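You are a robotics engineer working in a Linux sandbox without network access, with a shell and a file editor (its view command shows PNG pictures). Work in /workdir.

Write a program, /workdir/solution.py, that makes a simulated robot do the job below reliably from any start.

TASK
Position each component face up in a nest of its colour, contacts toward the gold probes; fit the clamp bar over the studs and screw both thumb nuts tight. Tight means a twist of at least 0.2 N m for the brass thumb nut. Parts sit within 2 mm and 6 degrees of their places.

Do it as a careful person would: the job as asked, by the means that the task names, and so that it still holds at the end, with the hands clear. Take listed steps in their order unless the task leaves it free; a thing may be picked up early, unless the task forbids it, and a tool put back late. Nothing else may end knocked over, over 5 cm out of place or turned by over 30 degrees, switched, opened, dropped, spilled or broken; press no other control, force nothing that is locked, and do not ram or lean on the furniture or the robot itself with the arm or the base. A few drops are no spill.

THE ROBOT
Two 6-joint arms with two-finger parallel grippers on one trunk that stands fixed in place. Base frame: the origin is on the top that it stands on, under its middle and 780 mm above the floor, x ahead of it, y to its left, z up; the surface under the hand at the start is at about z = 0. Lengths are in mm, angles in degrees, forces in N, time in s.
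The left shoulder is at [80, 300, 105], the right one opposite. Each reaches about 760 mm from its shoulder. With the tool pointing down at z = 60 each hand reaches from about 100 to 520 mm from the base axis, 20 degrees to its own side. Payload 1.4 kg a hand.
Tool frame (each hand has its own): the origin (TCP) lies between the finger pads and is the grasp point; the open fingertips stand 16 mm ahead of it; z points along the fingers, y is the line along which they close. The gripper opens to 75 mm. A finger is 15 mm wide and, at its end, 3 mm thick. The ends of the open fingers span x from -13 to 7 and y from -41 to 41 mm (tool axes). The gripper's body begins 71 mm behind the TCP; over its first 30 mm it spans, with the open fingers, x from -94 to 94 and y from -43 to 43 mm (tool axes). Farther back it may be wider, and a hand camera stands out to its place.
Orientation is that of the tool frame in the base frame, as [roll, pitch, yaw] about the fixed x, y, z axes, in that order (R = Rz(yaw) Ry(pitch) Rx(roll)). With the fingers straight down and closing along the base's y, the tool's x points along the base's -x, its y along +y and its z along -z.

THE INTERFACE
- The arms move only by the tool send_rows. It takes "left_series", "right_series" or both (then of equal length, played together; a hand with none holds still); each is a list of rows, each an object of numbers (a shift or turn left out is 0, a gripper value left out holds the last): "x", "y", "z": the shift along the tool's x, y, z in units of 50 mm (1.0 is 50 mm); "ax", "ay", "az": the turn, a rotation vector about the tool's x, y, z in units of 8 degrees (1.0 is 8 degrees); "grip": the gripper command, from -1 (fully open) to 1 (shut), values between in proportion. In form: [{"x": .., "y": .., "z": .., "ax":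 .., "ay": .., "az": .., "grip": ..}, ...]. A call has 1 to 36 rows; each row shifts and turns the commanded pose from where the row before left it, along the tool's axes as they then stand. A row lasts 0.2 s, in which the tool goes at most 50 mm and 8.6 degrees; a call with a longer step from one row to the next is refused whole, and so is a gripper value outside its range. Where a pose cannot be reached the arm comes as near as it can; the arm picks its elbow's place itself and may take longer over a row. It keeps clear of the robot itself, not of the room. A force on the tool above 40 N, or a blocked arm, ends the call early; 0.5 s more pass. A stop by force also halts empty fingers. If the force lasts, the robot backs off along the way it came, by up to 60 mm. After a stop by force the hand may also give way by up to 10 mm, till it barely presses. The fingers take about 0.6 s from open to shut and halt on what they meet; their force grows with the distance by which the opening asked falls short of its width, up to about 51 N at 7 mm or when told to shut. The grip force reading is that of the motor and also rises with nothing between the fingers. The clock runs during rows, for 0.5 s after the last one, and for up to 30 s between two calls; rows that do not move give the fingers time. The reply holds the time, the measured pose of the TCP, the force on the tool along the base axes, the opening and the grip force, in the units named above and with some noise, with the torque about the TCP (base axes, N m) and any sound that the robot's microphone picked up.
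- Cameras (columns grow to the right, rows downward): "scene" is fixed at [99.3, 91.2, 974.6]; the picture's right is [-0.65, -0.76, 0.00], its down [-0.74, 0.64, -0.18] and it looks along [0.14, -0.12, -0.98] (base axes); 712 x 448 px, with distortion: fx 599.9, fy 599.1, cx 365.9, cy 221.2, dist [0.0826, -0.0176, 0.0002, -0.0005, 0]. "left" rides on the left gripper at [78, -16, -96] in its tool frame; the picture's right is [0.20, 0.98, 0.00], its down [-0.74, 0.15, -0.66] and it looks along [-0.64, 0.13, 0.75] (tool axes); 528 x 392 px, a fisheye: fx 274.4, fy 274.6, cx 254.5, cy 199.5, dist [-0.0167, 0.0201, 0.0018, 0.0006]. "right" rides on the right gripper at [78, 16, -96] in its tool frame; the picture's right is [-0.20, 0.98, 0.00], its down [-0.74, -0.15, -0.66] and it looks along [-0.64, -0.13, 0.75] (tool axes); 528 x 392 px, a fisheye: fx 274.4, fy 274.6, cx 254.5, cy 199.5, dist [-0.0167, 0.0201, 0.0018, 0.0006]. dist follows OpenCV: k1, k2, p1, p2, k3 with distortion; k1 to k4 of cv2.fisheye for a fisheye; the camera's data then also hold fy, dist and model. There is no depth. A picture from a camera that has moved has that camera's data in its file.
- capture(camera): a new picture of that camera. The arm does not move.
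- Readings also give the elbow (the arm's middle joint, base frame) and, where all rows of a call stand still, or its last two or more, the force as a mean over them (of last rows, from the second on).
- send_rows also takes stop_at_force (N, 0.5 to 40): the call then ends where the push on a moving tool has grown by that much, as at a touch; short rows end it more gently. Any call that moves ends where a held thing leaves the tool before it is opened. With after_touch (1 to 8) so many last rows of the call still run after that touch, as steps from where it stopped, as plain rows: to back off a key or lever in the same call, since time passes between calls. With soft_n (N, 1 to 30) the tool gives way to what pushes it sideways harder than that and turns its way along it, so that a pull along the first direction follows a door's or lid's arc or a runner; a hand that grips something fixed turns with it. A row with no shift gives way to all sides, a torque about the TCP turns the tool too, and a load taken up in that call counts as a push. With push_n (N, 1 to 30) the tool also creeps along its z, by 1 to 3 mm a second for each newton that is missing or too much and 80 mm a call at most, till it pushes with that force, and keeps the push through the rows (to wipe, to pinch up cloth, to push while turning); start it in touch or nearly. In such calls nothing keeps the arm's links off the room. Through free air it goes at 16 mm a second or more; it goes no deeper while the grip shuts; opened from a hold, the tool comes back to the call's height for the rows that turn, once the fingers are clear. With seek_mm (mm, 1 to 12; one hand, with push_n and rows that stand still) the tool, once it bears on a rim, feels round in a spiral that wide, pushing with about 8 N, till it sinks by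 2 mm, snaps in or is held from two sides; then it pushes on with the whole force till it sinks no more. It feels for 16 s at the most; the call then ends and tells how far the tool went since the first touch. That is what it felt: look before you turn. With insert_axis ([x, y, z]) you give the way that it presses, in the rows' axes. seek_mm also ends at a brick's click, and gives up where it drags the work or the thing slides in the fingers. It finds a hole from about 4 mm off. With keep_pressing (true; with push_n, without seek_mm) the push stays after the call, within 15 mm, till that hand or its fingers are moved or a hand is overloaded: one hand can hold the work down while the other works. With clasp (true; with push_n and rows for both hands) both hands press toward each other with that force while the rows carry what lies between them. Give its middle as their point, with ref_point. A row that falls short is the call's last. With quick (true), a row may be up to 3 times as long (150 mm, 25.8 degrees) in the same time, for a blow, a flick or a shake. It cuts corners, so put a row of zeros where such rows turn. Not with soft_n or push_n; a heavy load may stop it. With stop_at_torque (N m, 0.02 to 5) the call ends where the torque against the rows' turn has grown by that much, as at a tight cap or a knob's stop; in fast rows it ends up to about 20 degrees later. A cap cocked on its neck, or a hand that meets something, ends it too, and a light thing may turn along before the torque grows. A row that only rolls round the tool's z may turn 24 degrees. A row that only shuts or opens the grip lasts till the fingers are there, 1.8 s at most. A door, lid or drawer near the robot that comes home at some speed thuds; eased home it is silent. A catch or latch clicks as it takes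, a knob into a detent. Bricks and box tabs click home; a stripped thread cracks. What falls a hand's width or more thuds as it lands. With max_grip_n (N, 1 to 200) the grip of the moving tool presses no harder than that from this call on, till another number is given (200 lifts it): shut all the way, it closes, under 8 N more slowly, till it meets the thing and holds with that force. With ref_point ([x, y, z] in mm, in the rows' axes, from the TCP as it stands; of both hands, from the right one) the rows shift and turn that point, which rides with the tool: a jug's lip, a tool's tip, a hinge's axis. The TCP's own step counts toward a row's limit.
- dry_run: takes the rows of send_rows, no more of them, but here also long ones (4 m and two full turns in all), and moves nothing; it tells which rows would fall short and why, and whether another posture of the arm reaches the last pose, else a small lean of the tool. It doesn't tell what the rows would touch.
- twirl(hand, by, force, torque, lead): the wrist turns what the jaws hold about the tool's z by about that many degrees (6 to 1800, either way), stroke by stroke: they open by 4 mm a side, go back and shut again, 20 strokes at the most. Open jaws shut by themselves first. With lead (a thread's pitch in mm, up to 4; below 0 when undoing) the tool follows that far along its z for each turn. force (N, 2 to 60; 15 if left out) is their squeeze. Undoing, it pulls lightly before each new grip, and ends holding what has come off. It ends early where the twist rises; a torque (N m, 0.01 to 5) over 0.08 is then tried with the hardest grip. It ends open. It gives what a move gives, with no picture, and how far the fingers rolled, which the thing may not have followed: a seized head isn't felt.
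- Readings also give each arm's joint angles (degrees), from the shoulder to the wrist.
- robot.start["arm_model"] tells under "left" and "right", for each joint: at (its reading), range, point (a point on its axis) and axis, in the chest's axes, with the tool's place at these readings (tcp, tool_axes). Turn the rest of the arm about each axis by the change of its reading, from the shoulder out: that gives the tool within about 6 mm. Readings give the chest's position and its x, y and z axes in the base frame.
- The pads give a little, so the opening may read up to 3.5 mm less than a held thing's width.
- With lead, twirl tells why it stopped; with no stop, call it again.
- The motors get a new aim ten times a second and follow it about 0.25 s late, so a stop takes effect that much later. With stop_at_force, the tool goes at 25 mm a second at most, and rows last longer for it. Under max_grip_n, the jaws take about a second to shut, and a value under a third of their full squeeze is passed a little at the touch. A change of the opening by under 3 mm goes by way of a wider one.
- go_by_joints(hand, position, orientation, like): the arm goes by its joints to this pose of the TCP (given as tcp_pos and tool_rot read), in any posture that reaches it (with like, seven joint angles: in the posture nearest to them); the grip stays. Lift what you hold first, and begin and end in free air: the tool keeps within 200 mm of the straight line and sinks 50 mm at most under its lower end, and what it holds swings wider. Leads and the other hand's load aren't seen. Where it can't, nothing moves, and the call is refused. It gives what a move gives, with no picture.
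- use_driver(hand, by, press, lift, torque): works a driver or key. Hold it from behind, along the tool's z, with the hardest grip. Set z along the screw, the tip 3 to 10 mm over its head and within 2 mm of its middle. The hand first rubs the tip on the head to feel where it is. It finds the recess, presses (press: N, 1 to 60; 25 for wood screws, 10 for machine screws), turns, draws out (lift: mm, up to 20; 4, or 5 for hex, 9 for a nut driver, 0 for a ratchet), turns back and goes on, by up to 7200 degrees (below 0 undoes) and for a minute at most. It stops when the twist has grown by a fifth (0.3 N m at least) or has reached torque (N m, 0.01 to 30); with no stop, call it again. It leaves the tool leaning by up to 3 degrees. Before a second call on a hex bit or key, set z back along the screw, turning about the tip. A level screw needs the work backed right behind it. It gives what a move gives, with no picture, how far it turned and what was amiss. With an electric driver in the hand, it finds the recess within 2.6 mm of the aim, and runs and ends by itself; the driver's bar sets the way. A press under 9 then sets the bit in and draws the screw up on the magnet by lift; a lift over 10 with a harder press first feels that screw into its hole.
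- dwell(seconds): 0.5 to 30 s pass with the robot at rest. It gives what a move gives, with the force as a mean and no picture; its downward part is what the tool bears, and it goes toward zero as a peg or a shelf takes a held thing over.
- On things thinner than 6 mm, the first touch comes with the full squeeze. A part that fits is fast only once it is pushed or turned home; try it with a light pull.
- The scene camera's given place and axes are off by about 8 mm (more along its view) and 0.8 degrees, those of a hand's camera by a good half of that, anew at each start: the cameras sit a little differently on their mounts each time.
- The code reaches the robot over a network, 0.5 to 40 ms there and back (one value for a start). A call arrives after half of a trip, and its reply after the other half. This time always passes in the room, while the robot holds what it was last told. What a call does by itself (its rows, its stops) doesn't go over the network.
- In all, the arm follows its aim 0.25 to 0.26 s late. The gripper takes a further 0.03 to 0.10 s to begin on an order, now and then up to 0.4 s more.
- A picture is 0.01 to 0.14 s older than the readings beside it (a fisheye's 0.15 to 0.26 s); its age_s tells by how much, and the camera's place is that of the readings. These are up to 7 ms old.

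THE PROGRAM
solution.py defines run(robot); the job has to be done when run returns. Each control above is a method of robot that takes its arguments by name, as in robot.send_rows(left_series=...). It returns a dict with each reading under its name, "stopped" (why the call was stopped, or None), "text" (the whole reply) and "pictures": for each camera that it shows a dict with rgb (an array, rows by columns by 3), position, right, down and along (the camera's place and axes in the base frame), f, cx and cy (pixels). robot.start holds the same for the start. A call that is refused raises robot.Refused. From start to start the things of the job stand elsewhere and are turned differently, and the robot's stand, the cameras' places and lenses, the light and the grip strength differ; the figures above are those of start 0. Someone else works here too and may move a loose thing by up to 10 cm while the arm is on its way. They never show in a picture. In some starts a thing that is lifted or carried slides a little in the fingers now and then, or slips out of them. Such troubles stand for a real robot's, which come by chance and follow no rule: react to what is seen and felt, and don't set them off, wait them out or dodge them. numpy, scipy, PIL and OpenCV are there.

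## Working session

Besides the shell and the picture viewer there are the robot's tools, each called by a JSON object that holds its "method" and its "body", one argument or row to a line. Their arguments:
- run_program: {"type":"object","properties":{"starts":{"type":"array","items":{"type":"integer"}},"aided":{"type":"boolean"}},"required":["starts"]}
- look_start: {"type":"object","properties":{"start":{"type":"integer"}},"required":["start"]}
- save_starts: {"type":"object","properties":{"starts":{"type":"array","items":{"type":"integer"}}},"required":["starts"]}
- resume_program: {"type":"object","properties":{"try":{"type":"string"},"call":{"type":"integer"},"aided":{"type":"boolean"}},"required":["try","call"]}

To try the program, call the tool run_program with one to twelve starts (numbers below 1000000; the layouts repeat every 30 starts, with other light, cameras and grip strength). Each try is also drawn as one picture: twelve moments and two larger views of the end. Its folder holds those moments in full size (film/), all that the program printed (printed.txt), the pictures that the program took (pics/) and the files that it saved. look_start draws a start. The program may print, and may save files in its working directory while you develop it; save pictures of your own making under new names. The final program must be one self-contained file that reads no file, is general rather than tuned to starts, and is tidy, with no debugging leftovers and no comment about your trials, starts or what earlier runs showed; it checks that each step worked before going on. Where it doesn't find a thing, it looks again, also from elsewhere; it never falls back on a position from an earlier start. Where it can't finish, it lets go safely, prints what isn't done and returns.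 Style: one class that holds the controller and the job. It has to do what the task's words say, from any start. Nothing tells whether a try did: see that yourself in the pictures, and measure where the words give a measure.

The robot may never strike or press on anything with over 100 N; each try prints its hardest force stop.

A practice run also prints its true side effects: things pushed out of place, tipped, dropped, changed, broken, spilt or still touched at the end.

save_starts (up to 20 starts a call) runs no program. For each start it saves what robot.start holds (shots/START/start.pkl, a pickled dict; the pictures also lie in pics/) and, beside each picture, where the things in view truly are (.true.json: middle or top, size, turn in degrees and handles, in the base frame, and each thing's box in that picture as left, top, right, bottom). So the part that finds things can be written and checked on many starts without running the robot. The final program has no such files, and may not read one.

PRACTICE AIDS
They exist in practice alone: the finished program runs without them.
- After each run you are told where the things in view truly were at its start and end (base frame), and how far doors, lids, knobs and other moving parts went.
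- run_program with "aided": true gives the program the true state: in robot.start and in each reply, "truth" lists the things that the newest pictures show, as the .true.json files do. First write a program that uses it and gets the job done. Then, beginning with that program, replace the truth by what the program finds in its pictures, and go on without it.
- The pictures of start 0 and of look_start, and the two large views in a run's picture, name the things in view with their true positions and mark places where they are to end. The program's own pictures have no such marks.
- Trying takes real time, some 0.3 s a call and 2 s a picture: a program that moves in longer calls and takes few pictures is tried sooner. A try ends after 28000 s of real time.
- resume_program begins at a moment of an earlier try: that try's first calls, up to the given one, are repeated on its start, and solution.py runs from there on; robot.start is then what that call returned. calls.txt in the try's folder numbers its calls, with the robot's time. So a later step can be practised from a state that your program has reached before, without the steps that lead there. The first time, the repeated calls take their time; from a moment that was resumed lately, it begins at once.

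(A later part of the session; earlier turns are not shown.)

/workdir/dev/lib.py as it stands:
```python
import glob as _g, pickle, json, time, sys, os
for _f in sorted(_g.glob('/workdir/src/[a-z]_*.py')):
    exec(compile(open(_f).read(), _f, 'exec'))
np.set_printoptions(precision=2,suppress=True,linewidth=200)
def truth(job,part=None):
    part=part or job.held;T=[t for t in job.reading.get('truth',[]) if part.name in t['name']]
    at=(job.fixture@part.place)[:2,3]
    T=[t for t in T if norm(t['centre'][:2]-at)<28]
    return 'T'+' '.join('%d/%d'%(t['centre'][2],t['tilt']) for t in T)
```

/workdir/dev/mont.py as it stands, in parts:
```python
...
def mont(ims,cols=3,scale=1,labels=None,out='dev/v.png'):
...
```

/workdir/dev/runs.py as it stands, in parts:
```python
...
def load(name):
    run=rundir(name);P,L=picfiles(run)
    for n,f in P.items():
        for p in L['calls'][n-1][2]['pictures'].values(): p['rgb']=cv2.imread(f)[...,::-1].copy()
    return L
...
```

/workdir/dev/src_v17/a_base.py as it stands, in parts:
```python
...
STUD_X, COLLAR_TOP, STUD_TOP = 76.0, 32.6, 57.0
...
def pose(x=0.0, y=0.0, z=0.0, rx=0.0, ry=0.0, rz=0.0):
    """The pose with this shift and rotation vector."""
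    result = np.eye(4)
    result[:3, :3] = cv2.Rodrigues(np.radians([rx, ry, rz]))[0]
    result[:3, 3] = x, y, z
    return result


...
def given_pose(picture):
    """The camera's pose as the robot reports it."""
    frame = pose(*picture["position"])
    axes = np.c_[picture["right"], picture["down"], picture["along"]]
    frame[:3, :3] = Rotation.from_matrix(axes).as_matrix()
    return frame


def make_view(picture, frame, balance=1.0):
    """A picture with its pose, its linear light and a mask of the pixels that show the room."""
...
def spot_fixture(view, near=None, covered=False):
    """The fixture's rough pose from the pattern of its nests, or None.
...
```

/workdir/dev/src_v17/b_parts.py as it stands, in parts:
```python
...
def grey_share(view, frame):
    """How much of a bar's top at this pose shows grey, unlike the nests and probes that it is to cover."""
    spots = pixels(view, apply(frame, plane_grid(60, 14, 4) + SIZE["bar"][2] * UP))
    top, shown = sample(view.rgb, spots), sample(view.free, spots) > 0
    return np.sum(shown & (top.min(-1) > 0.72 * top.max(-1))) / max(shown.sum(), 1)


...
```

```bash
cd /workdir/dev && cat > chk55.py <<'EOF'
import numpy as np
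E={107:((262,-58,90),[(240,-17,90),(240,-100,90),(240,-58,90),(284,-58,-90),(285,-16,-90),(284,-100,-90)],(262,-59,90),[(262,-134),(262,18)]),
108:((310,49,-4),[(267,29,176),(270,74,-4),(351,23,176),(309,26,176),(312,71,-4),(354,68,-4)],(310,48,176),[(386,43),(235,54)]),
109:((226,70,45),[(240,115,44),(181,56,45),(272,83,-135),(242,54,-136),(210,86,45),(212,25,-135)],(226,70,45),[(280,124),(172,16)]),
110:((244,-27,-83),[(271,-67,-83),(261,17,-83),(227,-72,97),(222,-30,97),(266,-24,-83),(217,12,97)],(244,-28,97),[(253,-103),(235,48)]),
111:((298,-135,74),[(308,-182,-106),(264,-169,74),(331,-101,-106),(319,-141,-107),(276,-129,74),(288,-88,73)],(298,-135,74),[(319,-62),(276,-208)]),
112:((246,140,-110),[(254,93,-109),(281,172,-110),(211,108,70),(225,147,70),(267,133,-109),(239,187,71)],(246,140,71),[(221,68),(272,212)]),
114:((185,36,-4),[(142,17,176),(183,14,176),(186,58,-4),(145,61,-4),(225,11,176),(228,56,-4)],(186,35,176),[(261,31),(109,41)]),
25:((232,-61,86),[(212,-18,86),(254,-63,-94),(209,-59,86),(207,-101,86),(257,-20,-94),(251,-104,-94)],(232,-61,86),[(226,-137),(237,15)]),
26:((197,-63,-65),[(159,-34,115),(200,-16,-65),(194,-111,116),(177,-72,115),(217,-53,-65),(235,-92,-65)],(197,-64,-66),[(165,6),(229,-132)]),
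27:((236,70,167),[(189,58,167),(241,92,-13),(200,102,-13),(271,39,166),(231,49,167),(281,82,-13)],(235,70,167),[(310,53),(162,88)]),
28:((220,-27,158),[(172,-32,158),(228,-7,-22),(211,-48,158),(250,-64,158),(189,9,-22),(266,-23,-22)],(220,-28,158),[(149,1),(290,-56)]),
29:((295,-11,0),[(336,11,0),(295,-33,-180),(336,-34,-180),(253,11,0),(295,11,0),(252,-34,180)],(294,-12,-180),[(371,-11),(219,-11)])}
N=np.array([x+1j*y for x in(-42,0,42) for y in(-22.6,22.6)])
for k,(f,C,b,U) in E.items():
    loc=lambda p:(p[0]-f[0]+1j*(p[1]-f[1]))*np.exp(-1j*np.radians(f[2]))
    d=[np.abs(N-loc(c)).min() for c in C];i={int(np.abs(N-loc(c)).argmin()) for c in C}
    a=[abs((c[2]-f[2]-180*(loc(c).imag<0)+180)%360-180) for c in C]
    print(k,'nests',len(i),'max mm %.1f'%max(d),'max deg',max(a),'bar %.1f'%abs(loc(b)),abs((b[2]-f[2]+90)%180-90),'nuts',['%.1f'%min(abs(loc(u)-76),abs(loc(u)+76)) for u in U])
EOF
python3 chk55.py; ls /workdir/runs/055_start25 /workdir/runs/055_start25/film; tail -30 /workdir/runs/055_start25/calls.txt | cut -c1-200; cat mont.py
```

```text
107 nests 6 max mm 1.2 max deg 0 bar 1.0 0 nuts ['0.0', '0.0']
108 nests 6 max mm 0.9 max deg 0 bar 1.0 0 nuts ['0.7', '0.9']
109 nests 6 max mm 0.8 max deg 1 bar 0.0 0 nuts ['0.4', '0.4']
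110 nests 6 max mm 1.2 max deg 0 bar 1.0 0 nuts ['0.6', '0.5']
111 nests 6 max mm 0.8 max deg 1 bar 0.0 0 nuts ['0.1', '1.1']
112 nests 6 max mm 1.1 max deg 1 bar 0.0 1 nuts ['1.2', '0.6']
114 nests 6 max mm 0.8 max deg 0 bar 1.4 0 nuts ['0.4', '0.4']
25 nests 6 max mm 0.8 max deg 0 bar 0.0 0 nuts ['0.7', '0.4']
26 nests 6 max mm 0.7 max deg 1 bar 1.0 1 nuts ['0.2', '0.2']
27 nests 6 max mm 1.2 max deg 1 bar 1.0 0 nuts ['0.1', '0.9']
28 nests 6 max mm 1.9 max deg 0 bar 1.0 0 nuts ['0.7', '0.7']
29 nests 6 max mm 1.2 max deg 0 bar 1.4 0 nuts ['0.0', '0.0']
/workdir/runs/055_start25:
calls.txt
film
film.png
pics
printed.txt
solution.py

/workdir/runs/055_start25/film:
00_0s.png
01_46s.png
02_92s.png
03_134s.png
04_190s.png
05_273s.png
06_406s.png
07_482s.png
08_606s.png
09_718s.png
10_884s.png
11_1006s.png
747 954.4 s send_rows
748 955.5 s send_rows
749 961.7 s send_rows
750 962.6 s send_rows
751 963.6 s dwell
752 963.7 s capture
753 969.9 s send_rows
754 971.0 s send_rows
755 977.2 s send_rows
756 978.1 s send_rows
757 979.1 s dwell
758 979.1 s capture
759 985.4 s send_rows
760 986.5 s send_rows
761 990.4 s send_rows
762 991.3 s send_rows
763 992.2 s send_rows
764 993.1 s send_rows
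765 994.0 s send_rows
766 994.9 s send_rows
767 995.9 s send_rows
768 996.8 s send_rows
769 997.7 s send_rows
770 998.4 s go_by_joints
771 999.4 s dwell
772 999.4 s capture
773 1001.2 s send_rows
774 1002.4 s send_rows
775 1006.3 s send_rows
776 1006.3 s capture
import sys,cv2,numpy as np
def mont(ims,cols=3,scale=1,labels=None,out='dev/v.png'):
    ims=[cv2.resize(i,None,fx=scale,fy=scale,interpolation=cv2.INTER_CUBIC if scale>1 else cv2.INTER_AREA) for i in ims]
    h=max(i.shape[0] for i in ims);w=max(i.shape[1] for i in ims)
    ims=[cv2.copyMakeBorder(i,0,h-i.shape[0],0,w-i.shape[1],cv2.BORDER_CONSTANT) for i in ims]
    if labels:
        for i,l in zip(ims,labels): cv2.putText(i,str(l),(4,16),0,0.55,(0,255,255),1,cv2.LINE_AA)
    while len(ims)%cols: ims.append(ims[0]*0)
    cv2.imwrite(out,np.vstack([np.hstack(ims[i:i+cols]) for i in range(0,len(ims),cols)]))
```

View /workdir/runs/055_start112/film.png

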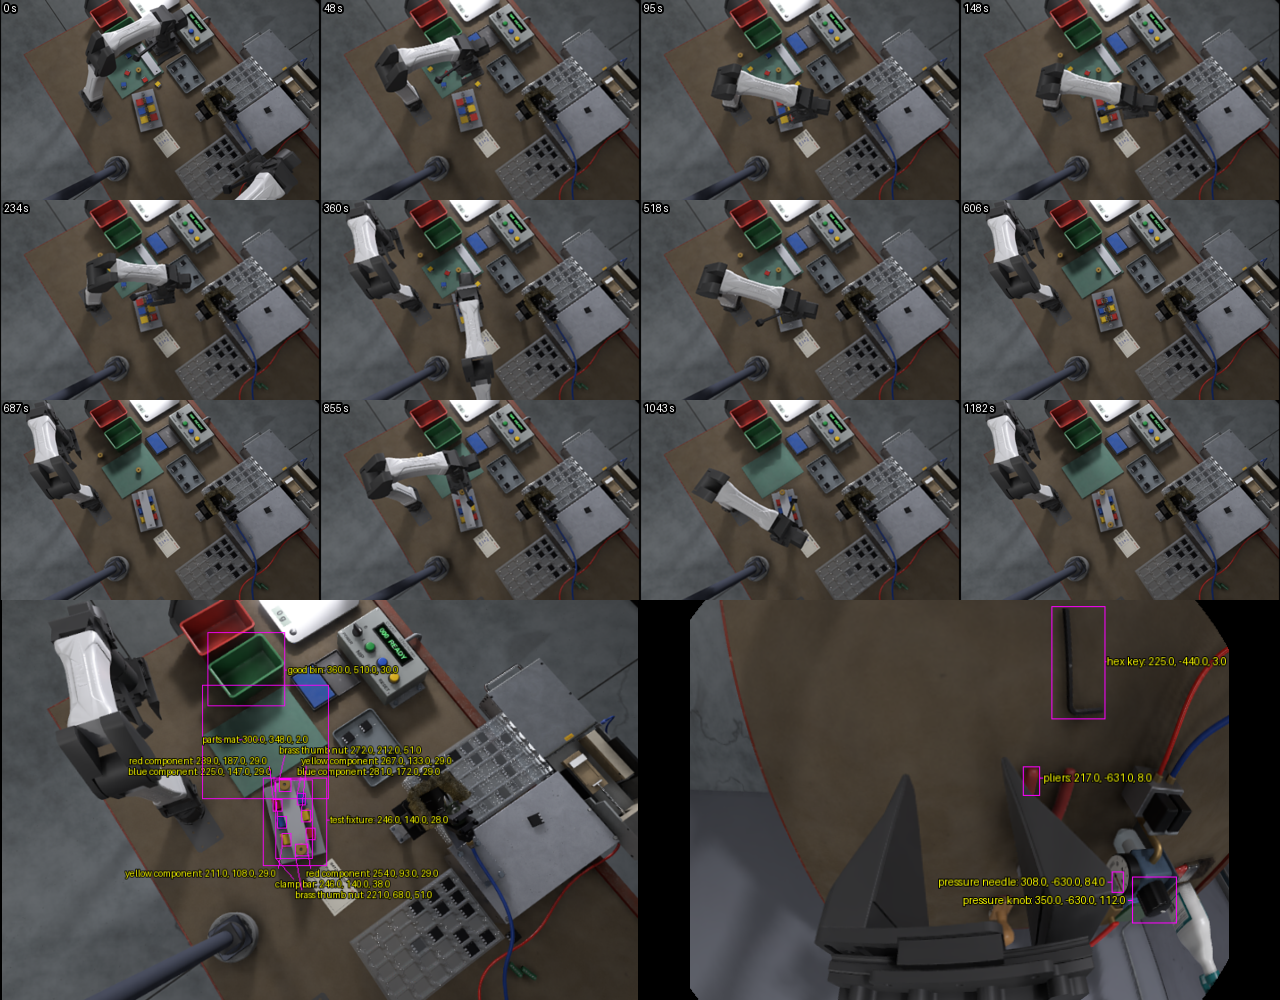

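```bash
cd /workdir/dev && cat > chk55b.py <<'EOF'
import glob,json,os,lib
from lib import *
from mont import mont
import io,contextlib
with contextlib.redirect_stdout(io.StringIO()): from chk55 import E
ims=[];lab=[]
for k,(f,*_) in E.items():
    fs=sorted(glob.glob(f'/workdir/runs/055_start{k}/pics/*.png'),key=lambda f:int(os.path.basename(f).split('_')[0]))
    sc=[]
    for i,fn in enumerate(fs):
        if 'scene' not in fn or i<3: continue
        p=json.load(open(fn[:-3]+'json'));p['rgb']=cv2.imread(fn)[...,::-1].copy()
        v=make_view(p,given_pose(p));g=spot_fixture(v)
        if g is None: g=spot_fixture(v,None,True)
        if g is not None and grey_share(v,g@pose(z=COLLAR_TOP))<0.75: sc.append(i)
    i=sc[-1] if k!=112 else sc[-3]
    while 'scene' in fs[i]: i-=1
    ims.append(cv2.imread(fs[i])[30:260,120:400]);lab.append(f'{k} {os.path.basename(fs[i])[:-4]}')
mont(ims,4,1.4,lab,'v.png')
EOF
python3 chk55b.py
```

```text
(no output)
```

View /workdir/dev/v.png

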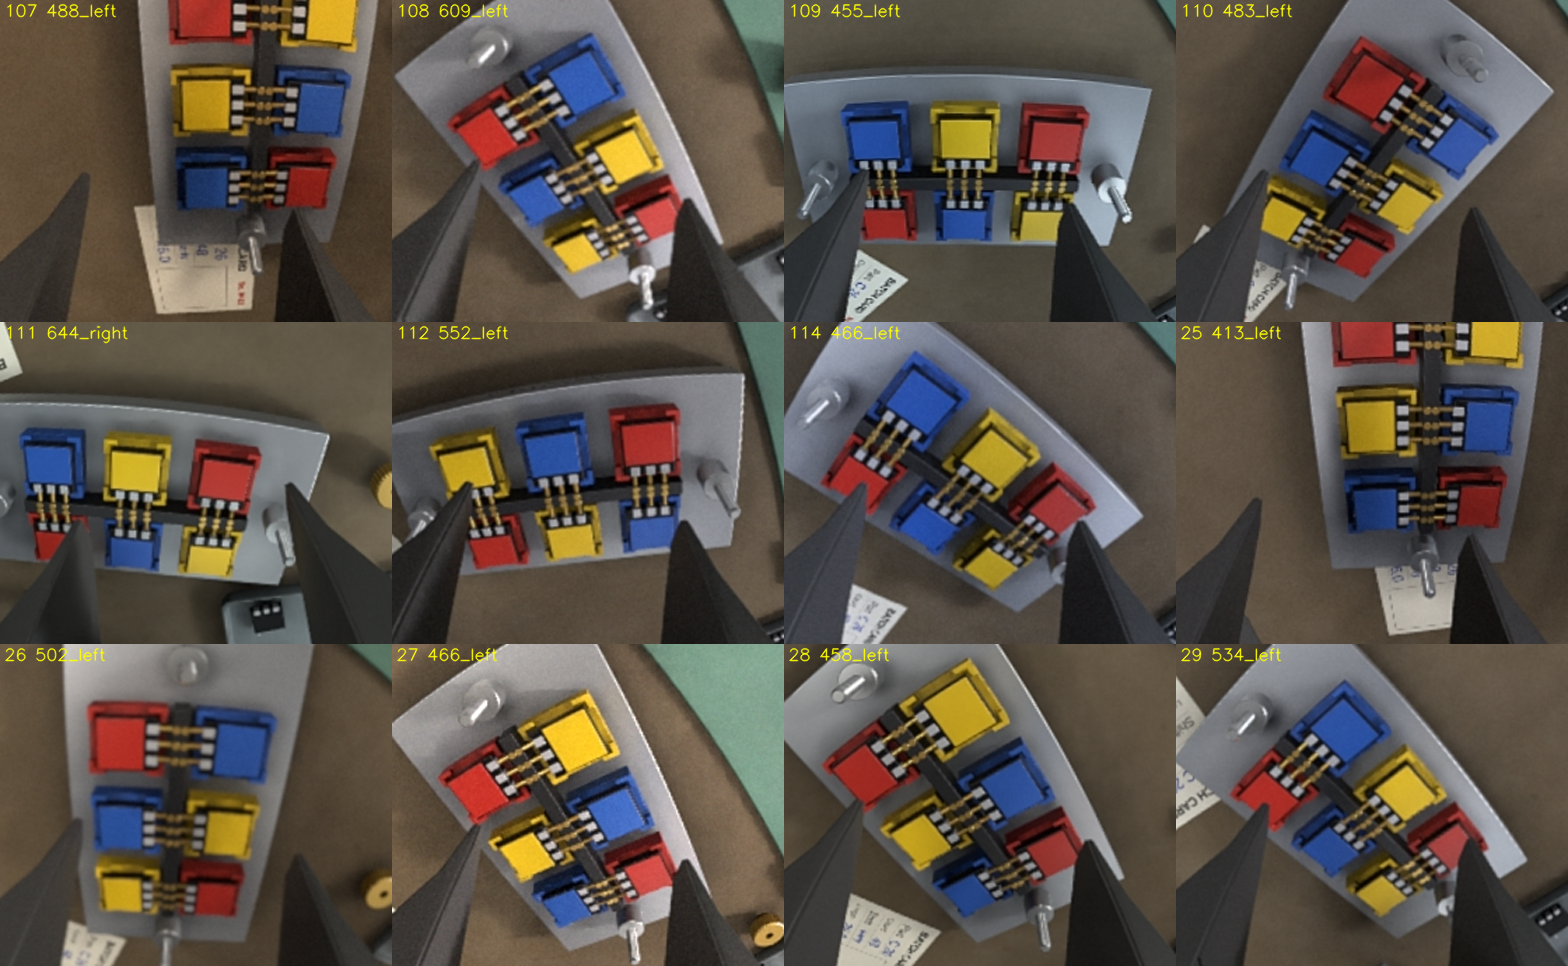

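```bash
cd /workdir/dev && cat > chk55c.py <<'EOF'
import glob,os,cv2,sys
from mont import mont
ims=[];lab=[]
for k in sys.argv[2:]:
    fs=sorted(glob.glob(f'/workdir/runs/{sys.argv[1]}_start{k}/pics/*.png'),key=lambda f:int(os.path.basename(f).split('_')[0]))
    n=[int(os.path.basename(f).split('_')[0]) for f in fs]
    for i in range(6,len(fs)-1):
        if 'scene' in fs[i] and ('scene' in fs[i+1] or i+2<len(fs) and 'scene' in fs[i+2]) and 'scene' not in fs[i-1]:
            print(k,n[i-4:i+4])
            nxt=[j for j in range(i,len(fs)) if 'scene' not in fs[j]][0]
            for j in (i-3,i-2,i-1,nxt):
                ims.append(cv2.resize(cv2.imread(fs[j]),(528,392)));lab.append(f'{k} {os.path.basename(fs[j])[:-4]}')
mont(ims,4,0.75,lab,'v.png')
EOF
python3 chk55c.py 055 107 108 112
```

```text
107 [100, 107, 111, 121, 128, 129, 133, 147]
108 [184, 188, 197, 201, 207, 208, 212, 219]
108 [284, 287, 297, 301, 306, 310, 314, 318]
112 [154, 157, 164, 169, 174, 178, 182, 186]
112 [559, 566, 569, 572, 579, 580, 584, 588]
```

View /workdir/dev/v.png

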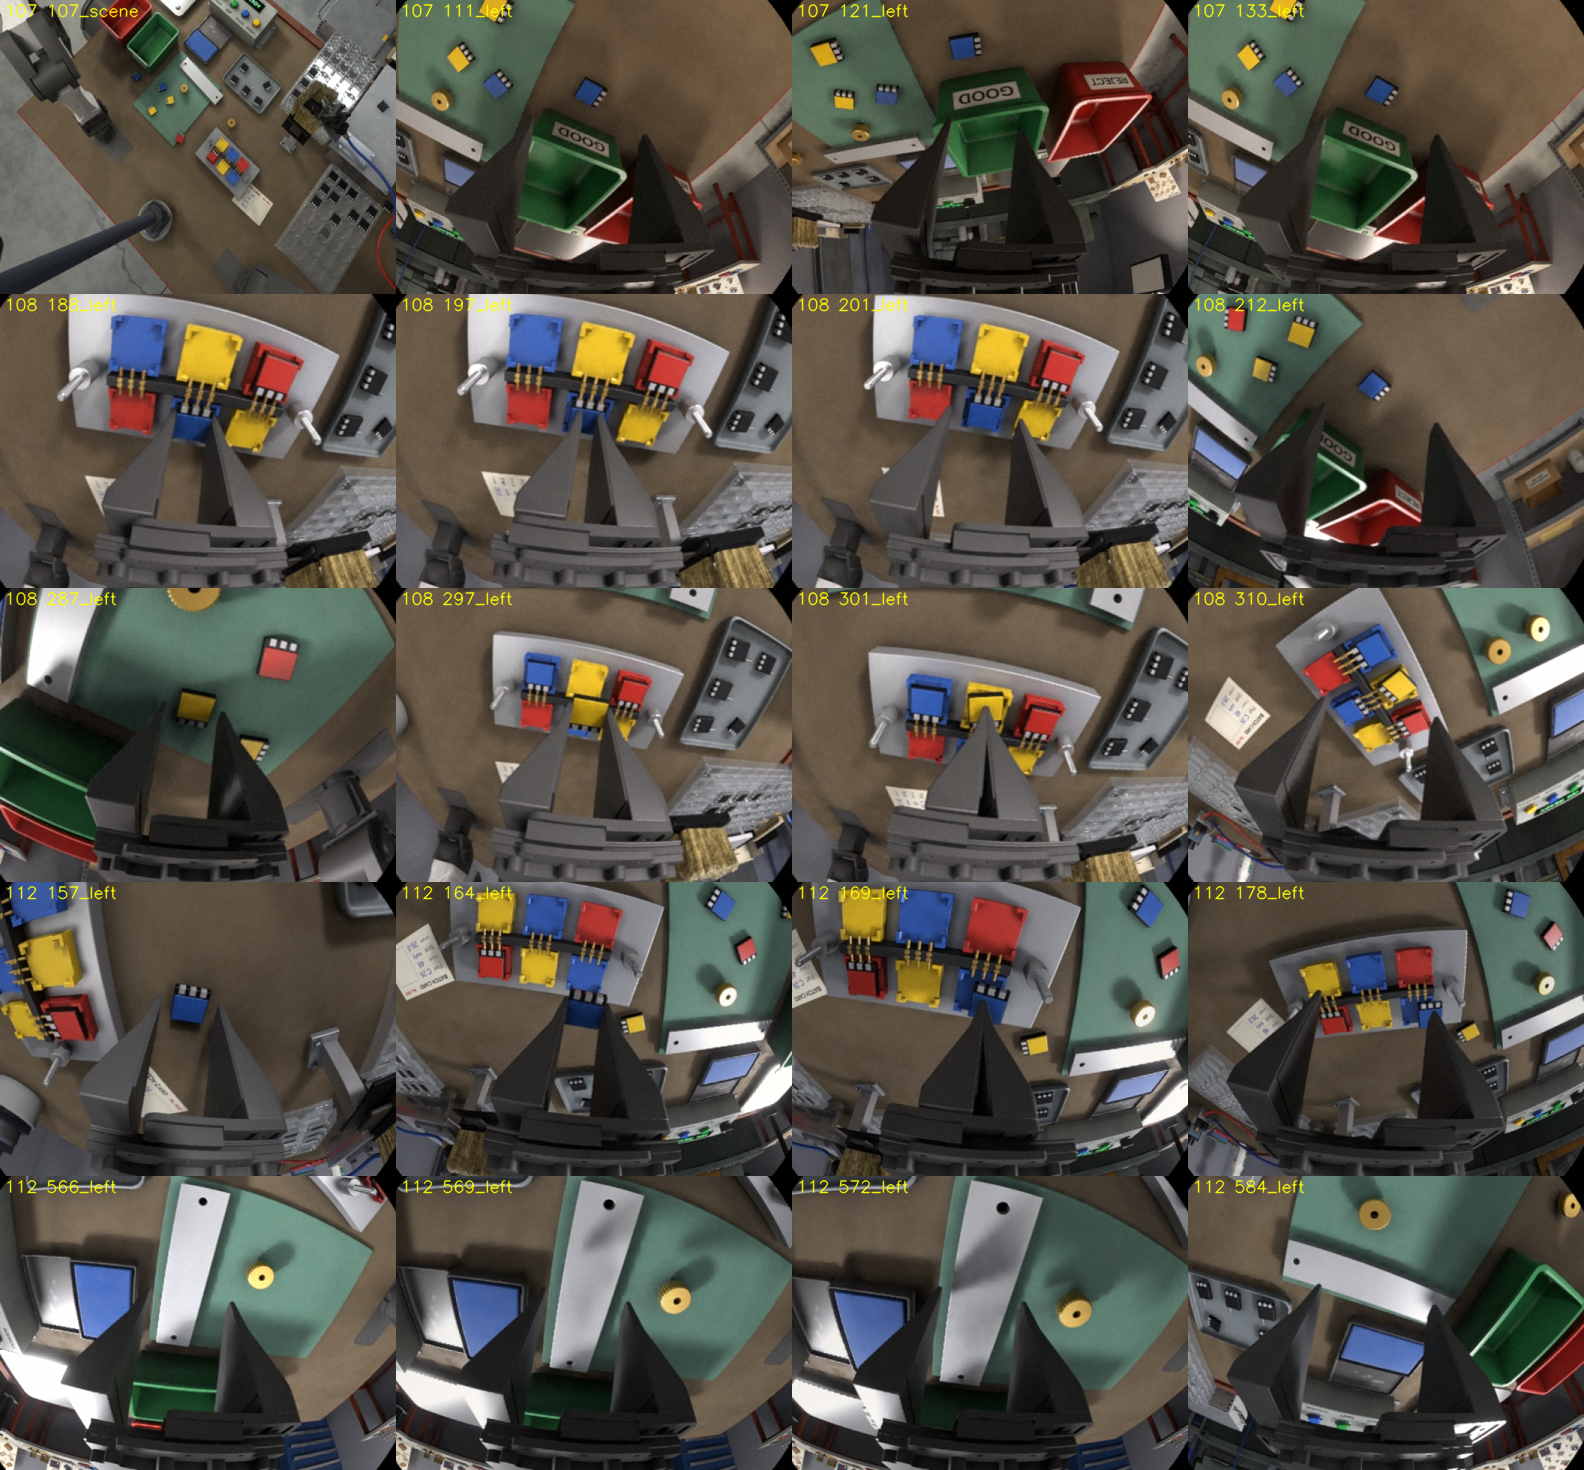

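```bash
cd /workdir/dev && python3 chk55c.py 055 109 111 26 28
```

```text
109 [314, 318, 325, 329, 334, 335, 339, 342]
111 [131, 135, 141, 144, 149, 150, 154, 158]
111 [275, 279, 315, 318, 323, 324, 328, 418]
26 [76, 79, 85, 88, 94, 95, 100, 103]
28 [36, 40, 48, 51, 57, 58, 63, 68]
```

View /workdir/dev/v.png

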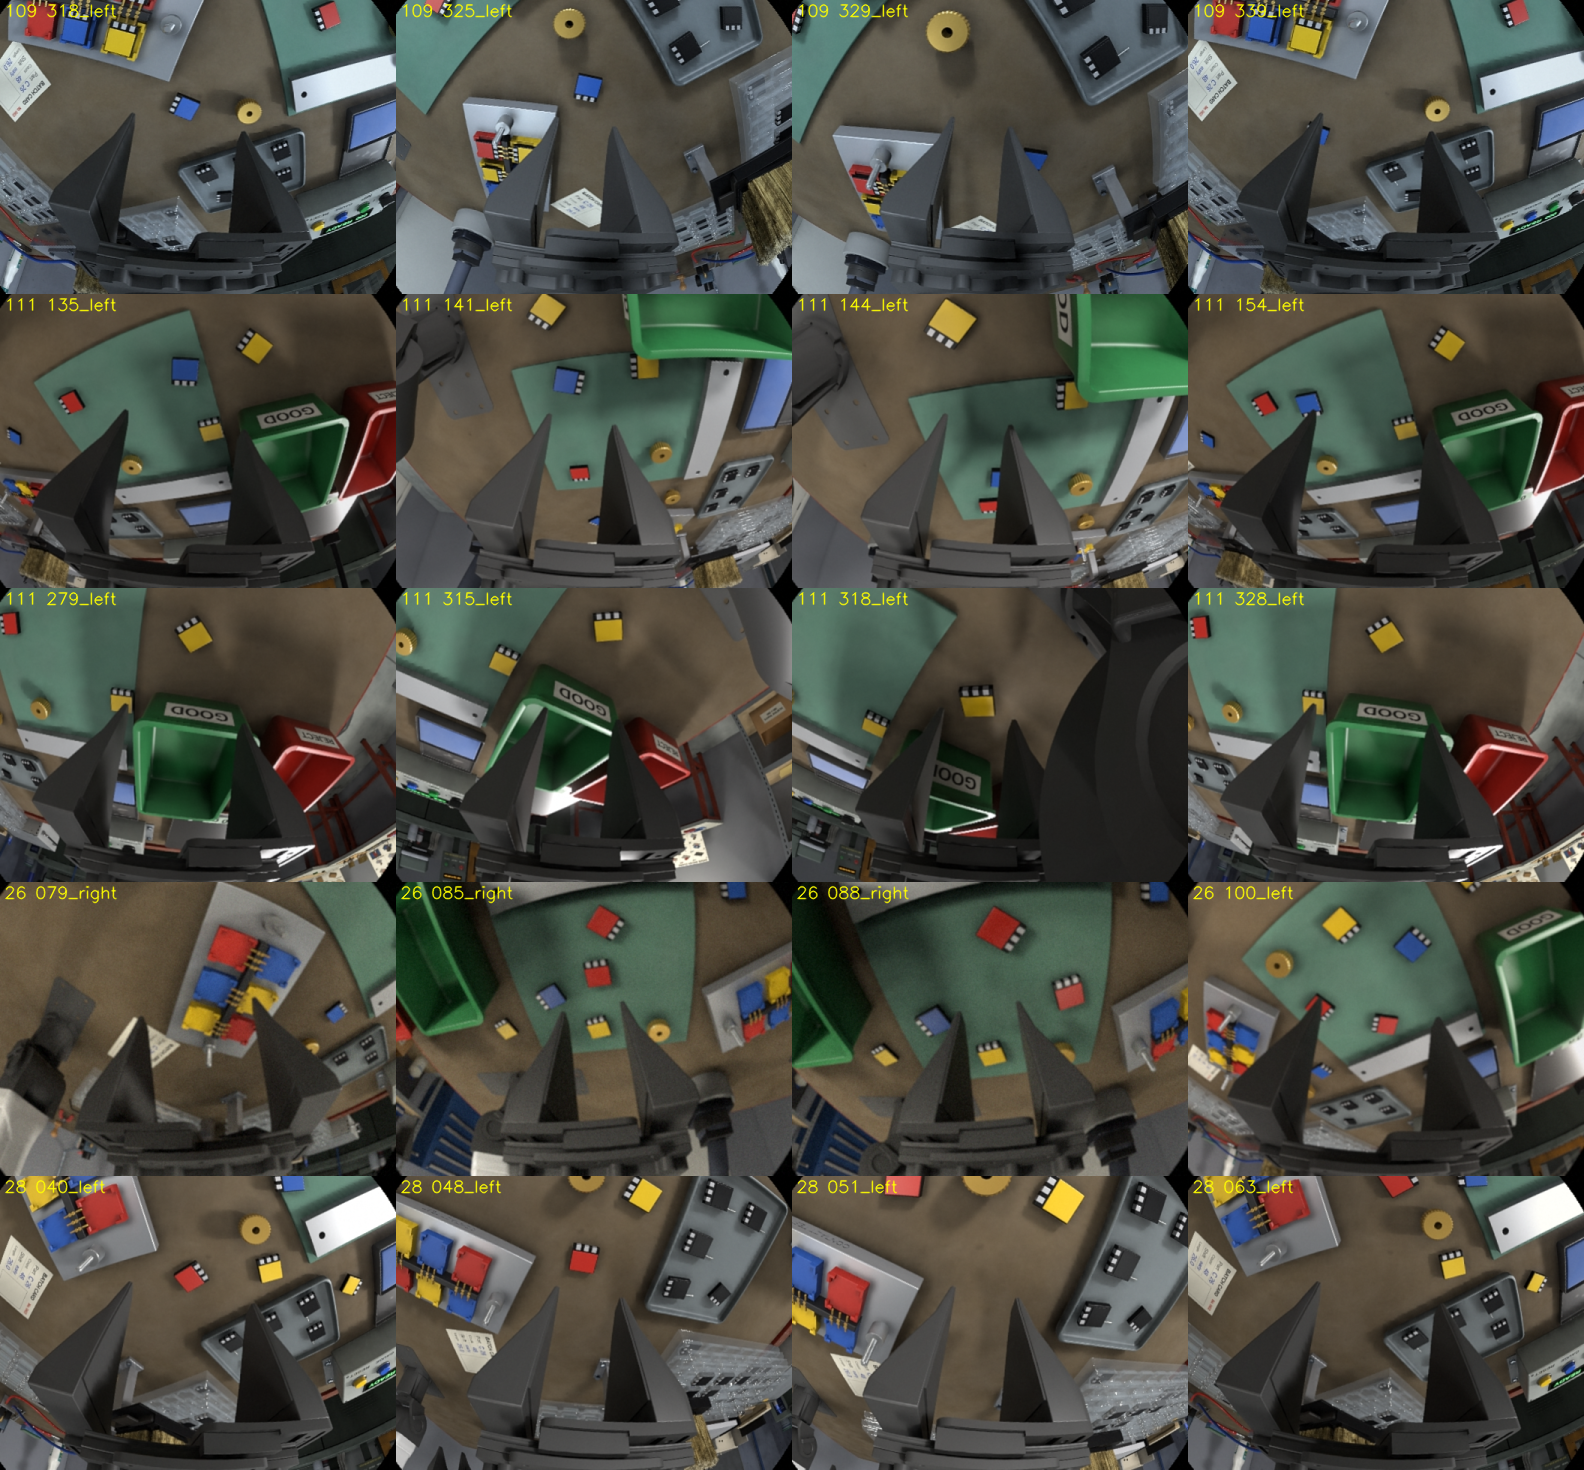

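```bash
cd /workdir && cmp solution.py runs/055_start29/solution.py && echo same && python3 -m py_compile solution.py && grep -c "" solution.py && grep -n -E "^(import|from|class) " solution.py && grep -n -i -E "# dev|truth|open\(|pickle|imwrite" solution.py
```

```text
same
1848
8:import contextlib
9:import itertools
10:from types import SimpleNamespace as Record
12:import cv2
13:import numpy as np
14:from numpy.linalg import inv, norm
15:from scipy.optimize import least_squares
16:from scipy.spatial.transform import Rotation
17:from scipy.special import erf
60:class Trouble(Exception):
939:class Job:
```

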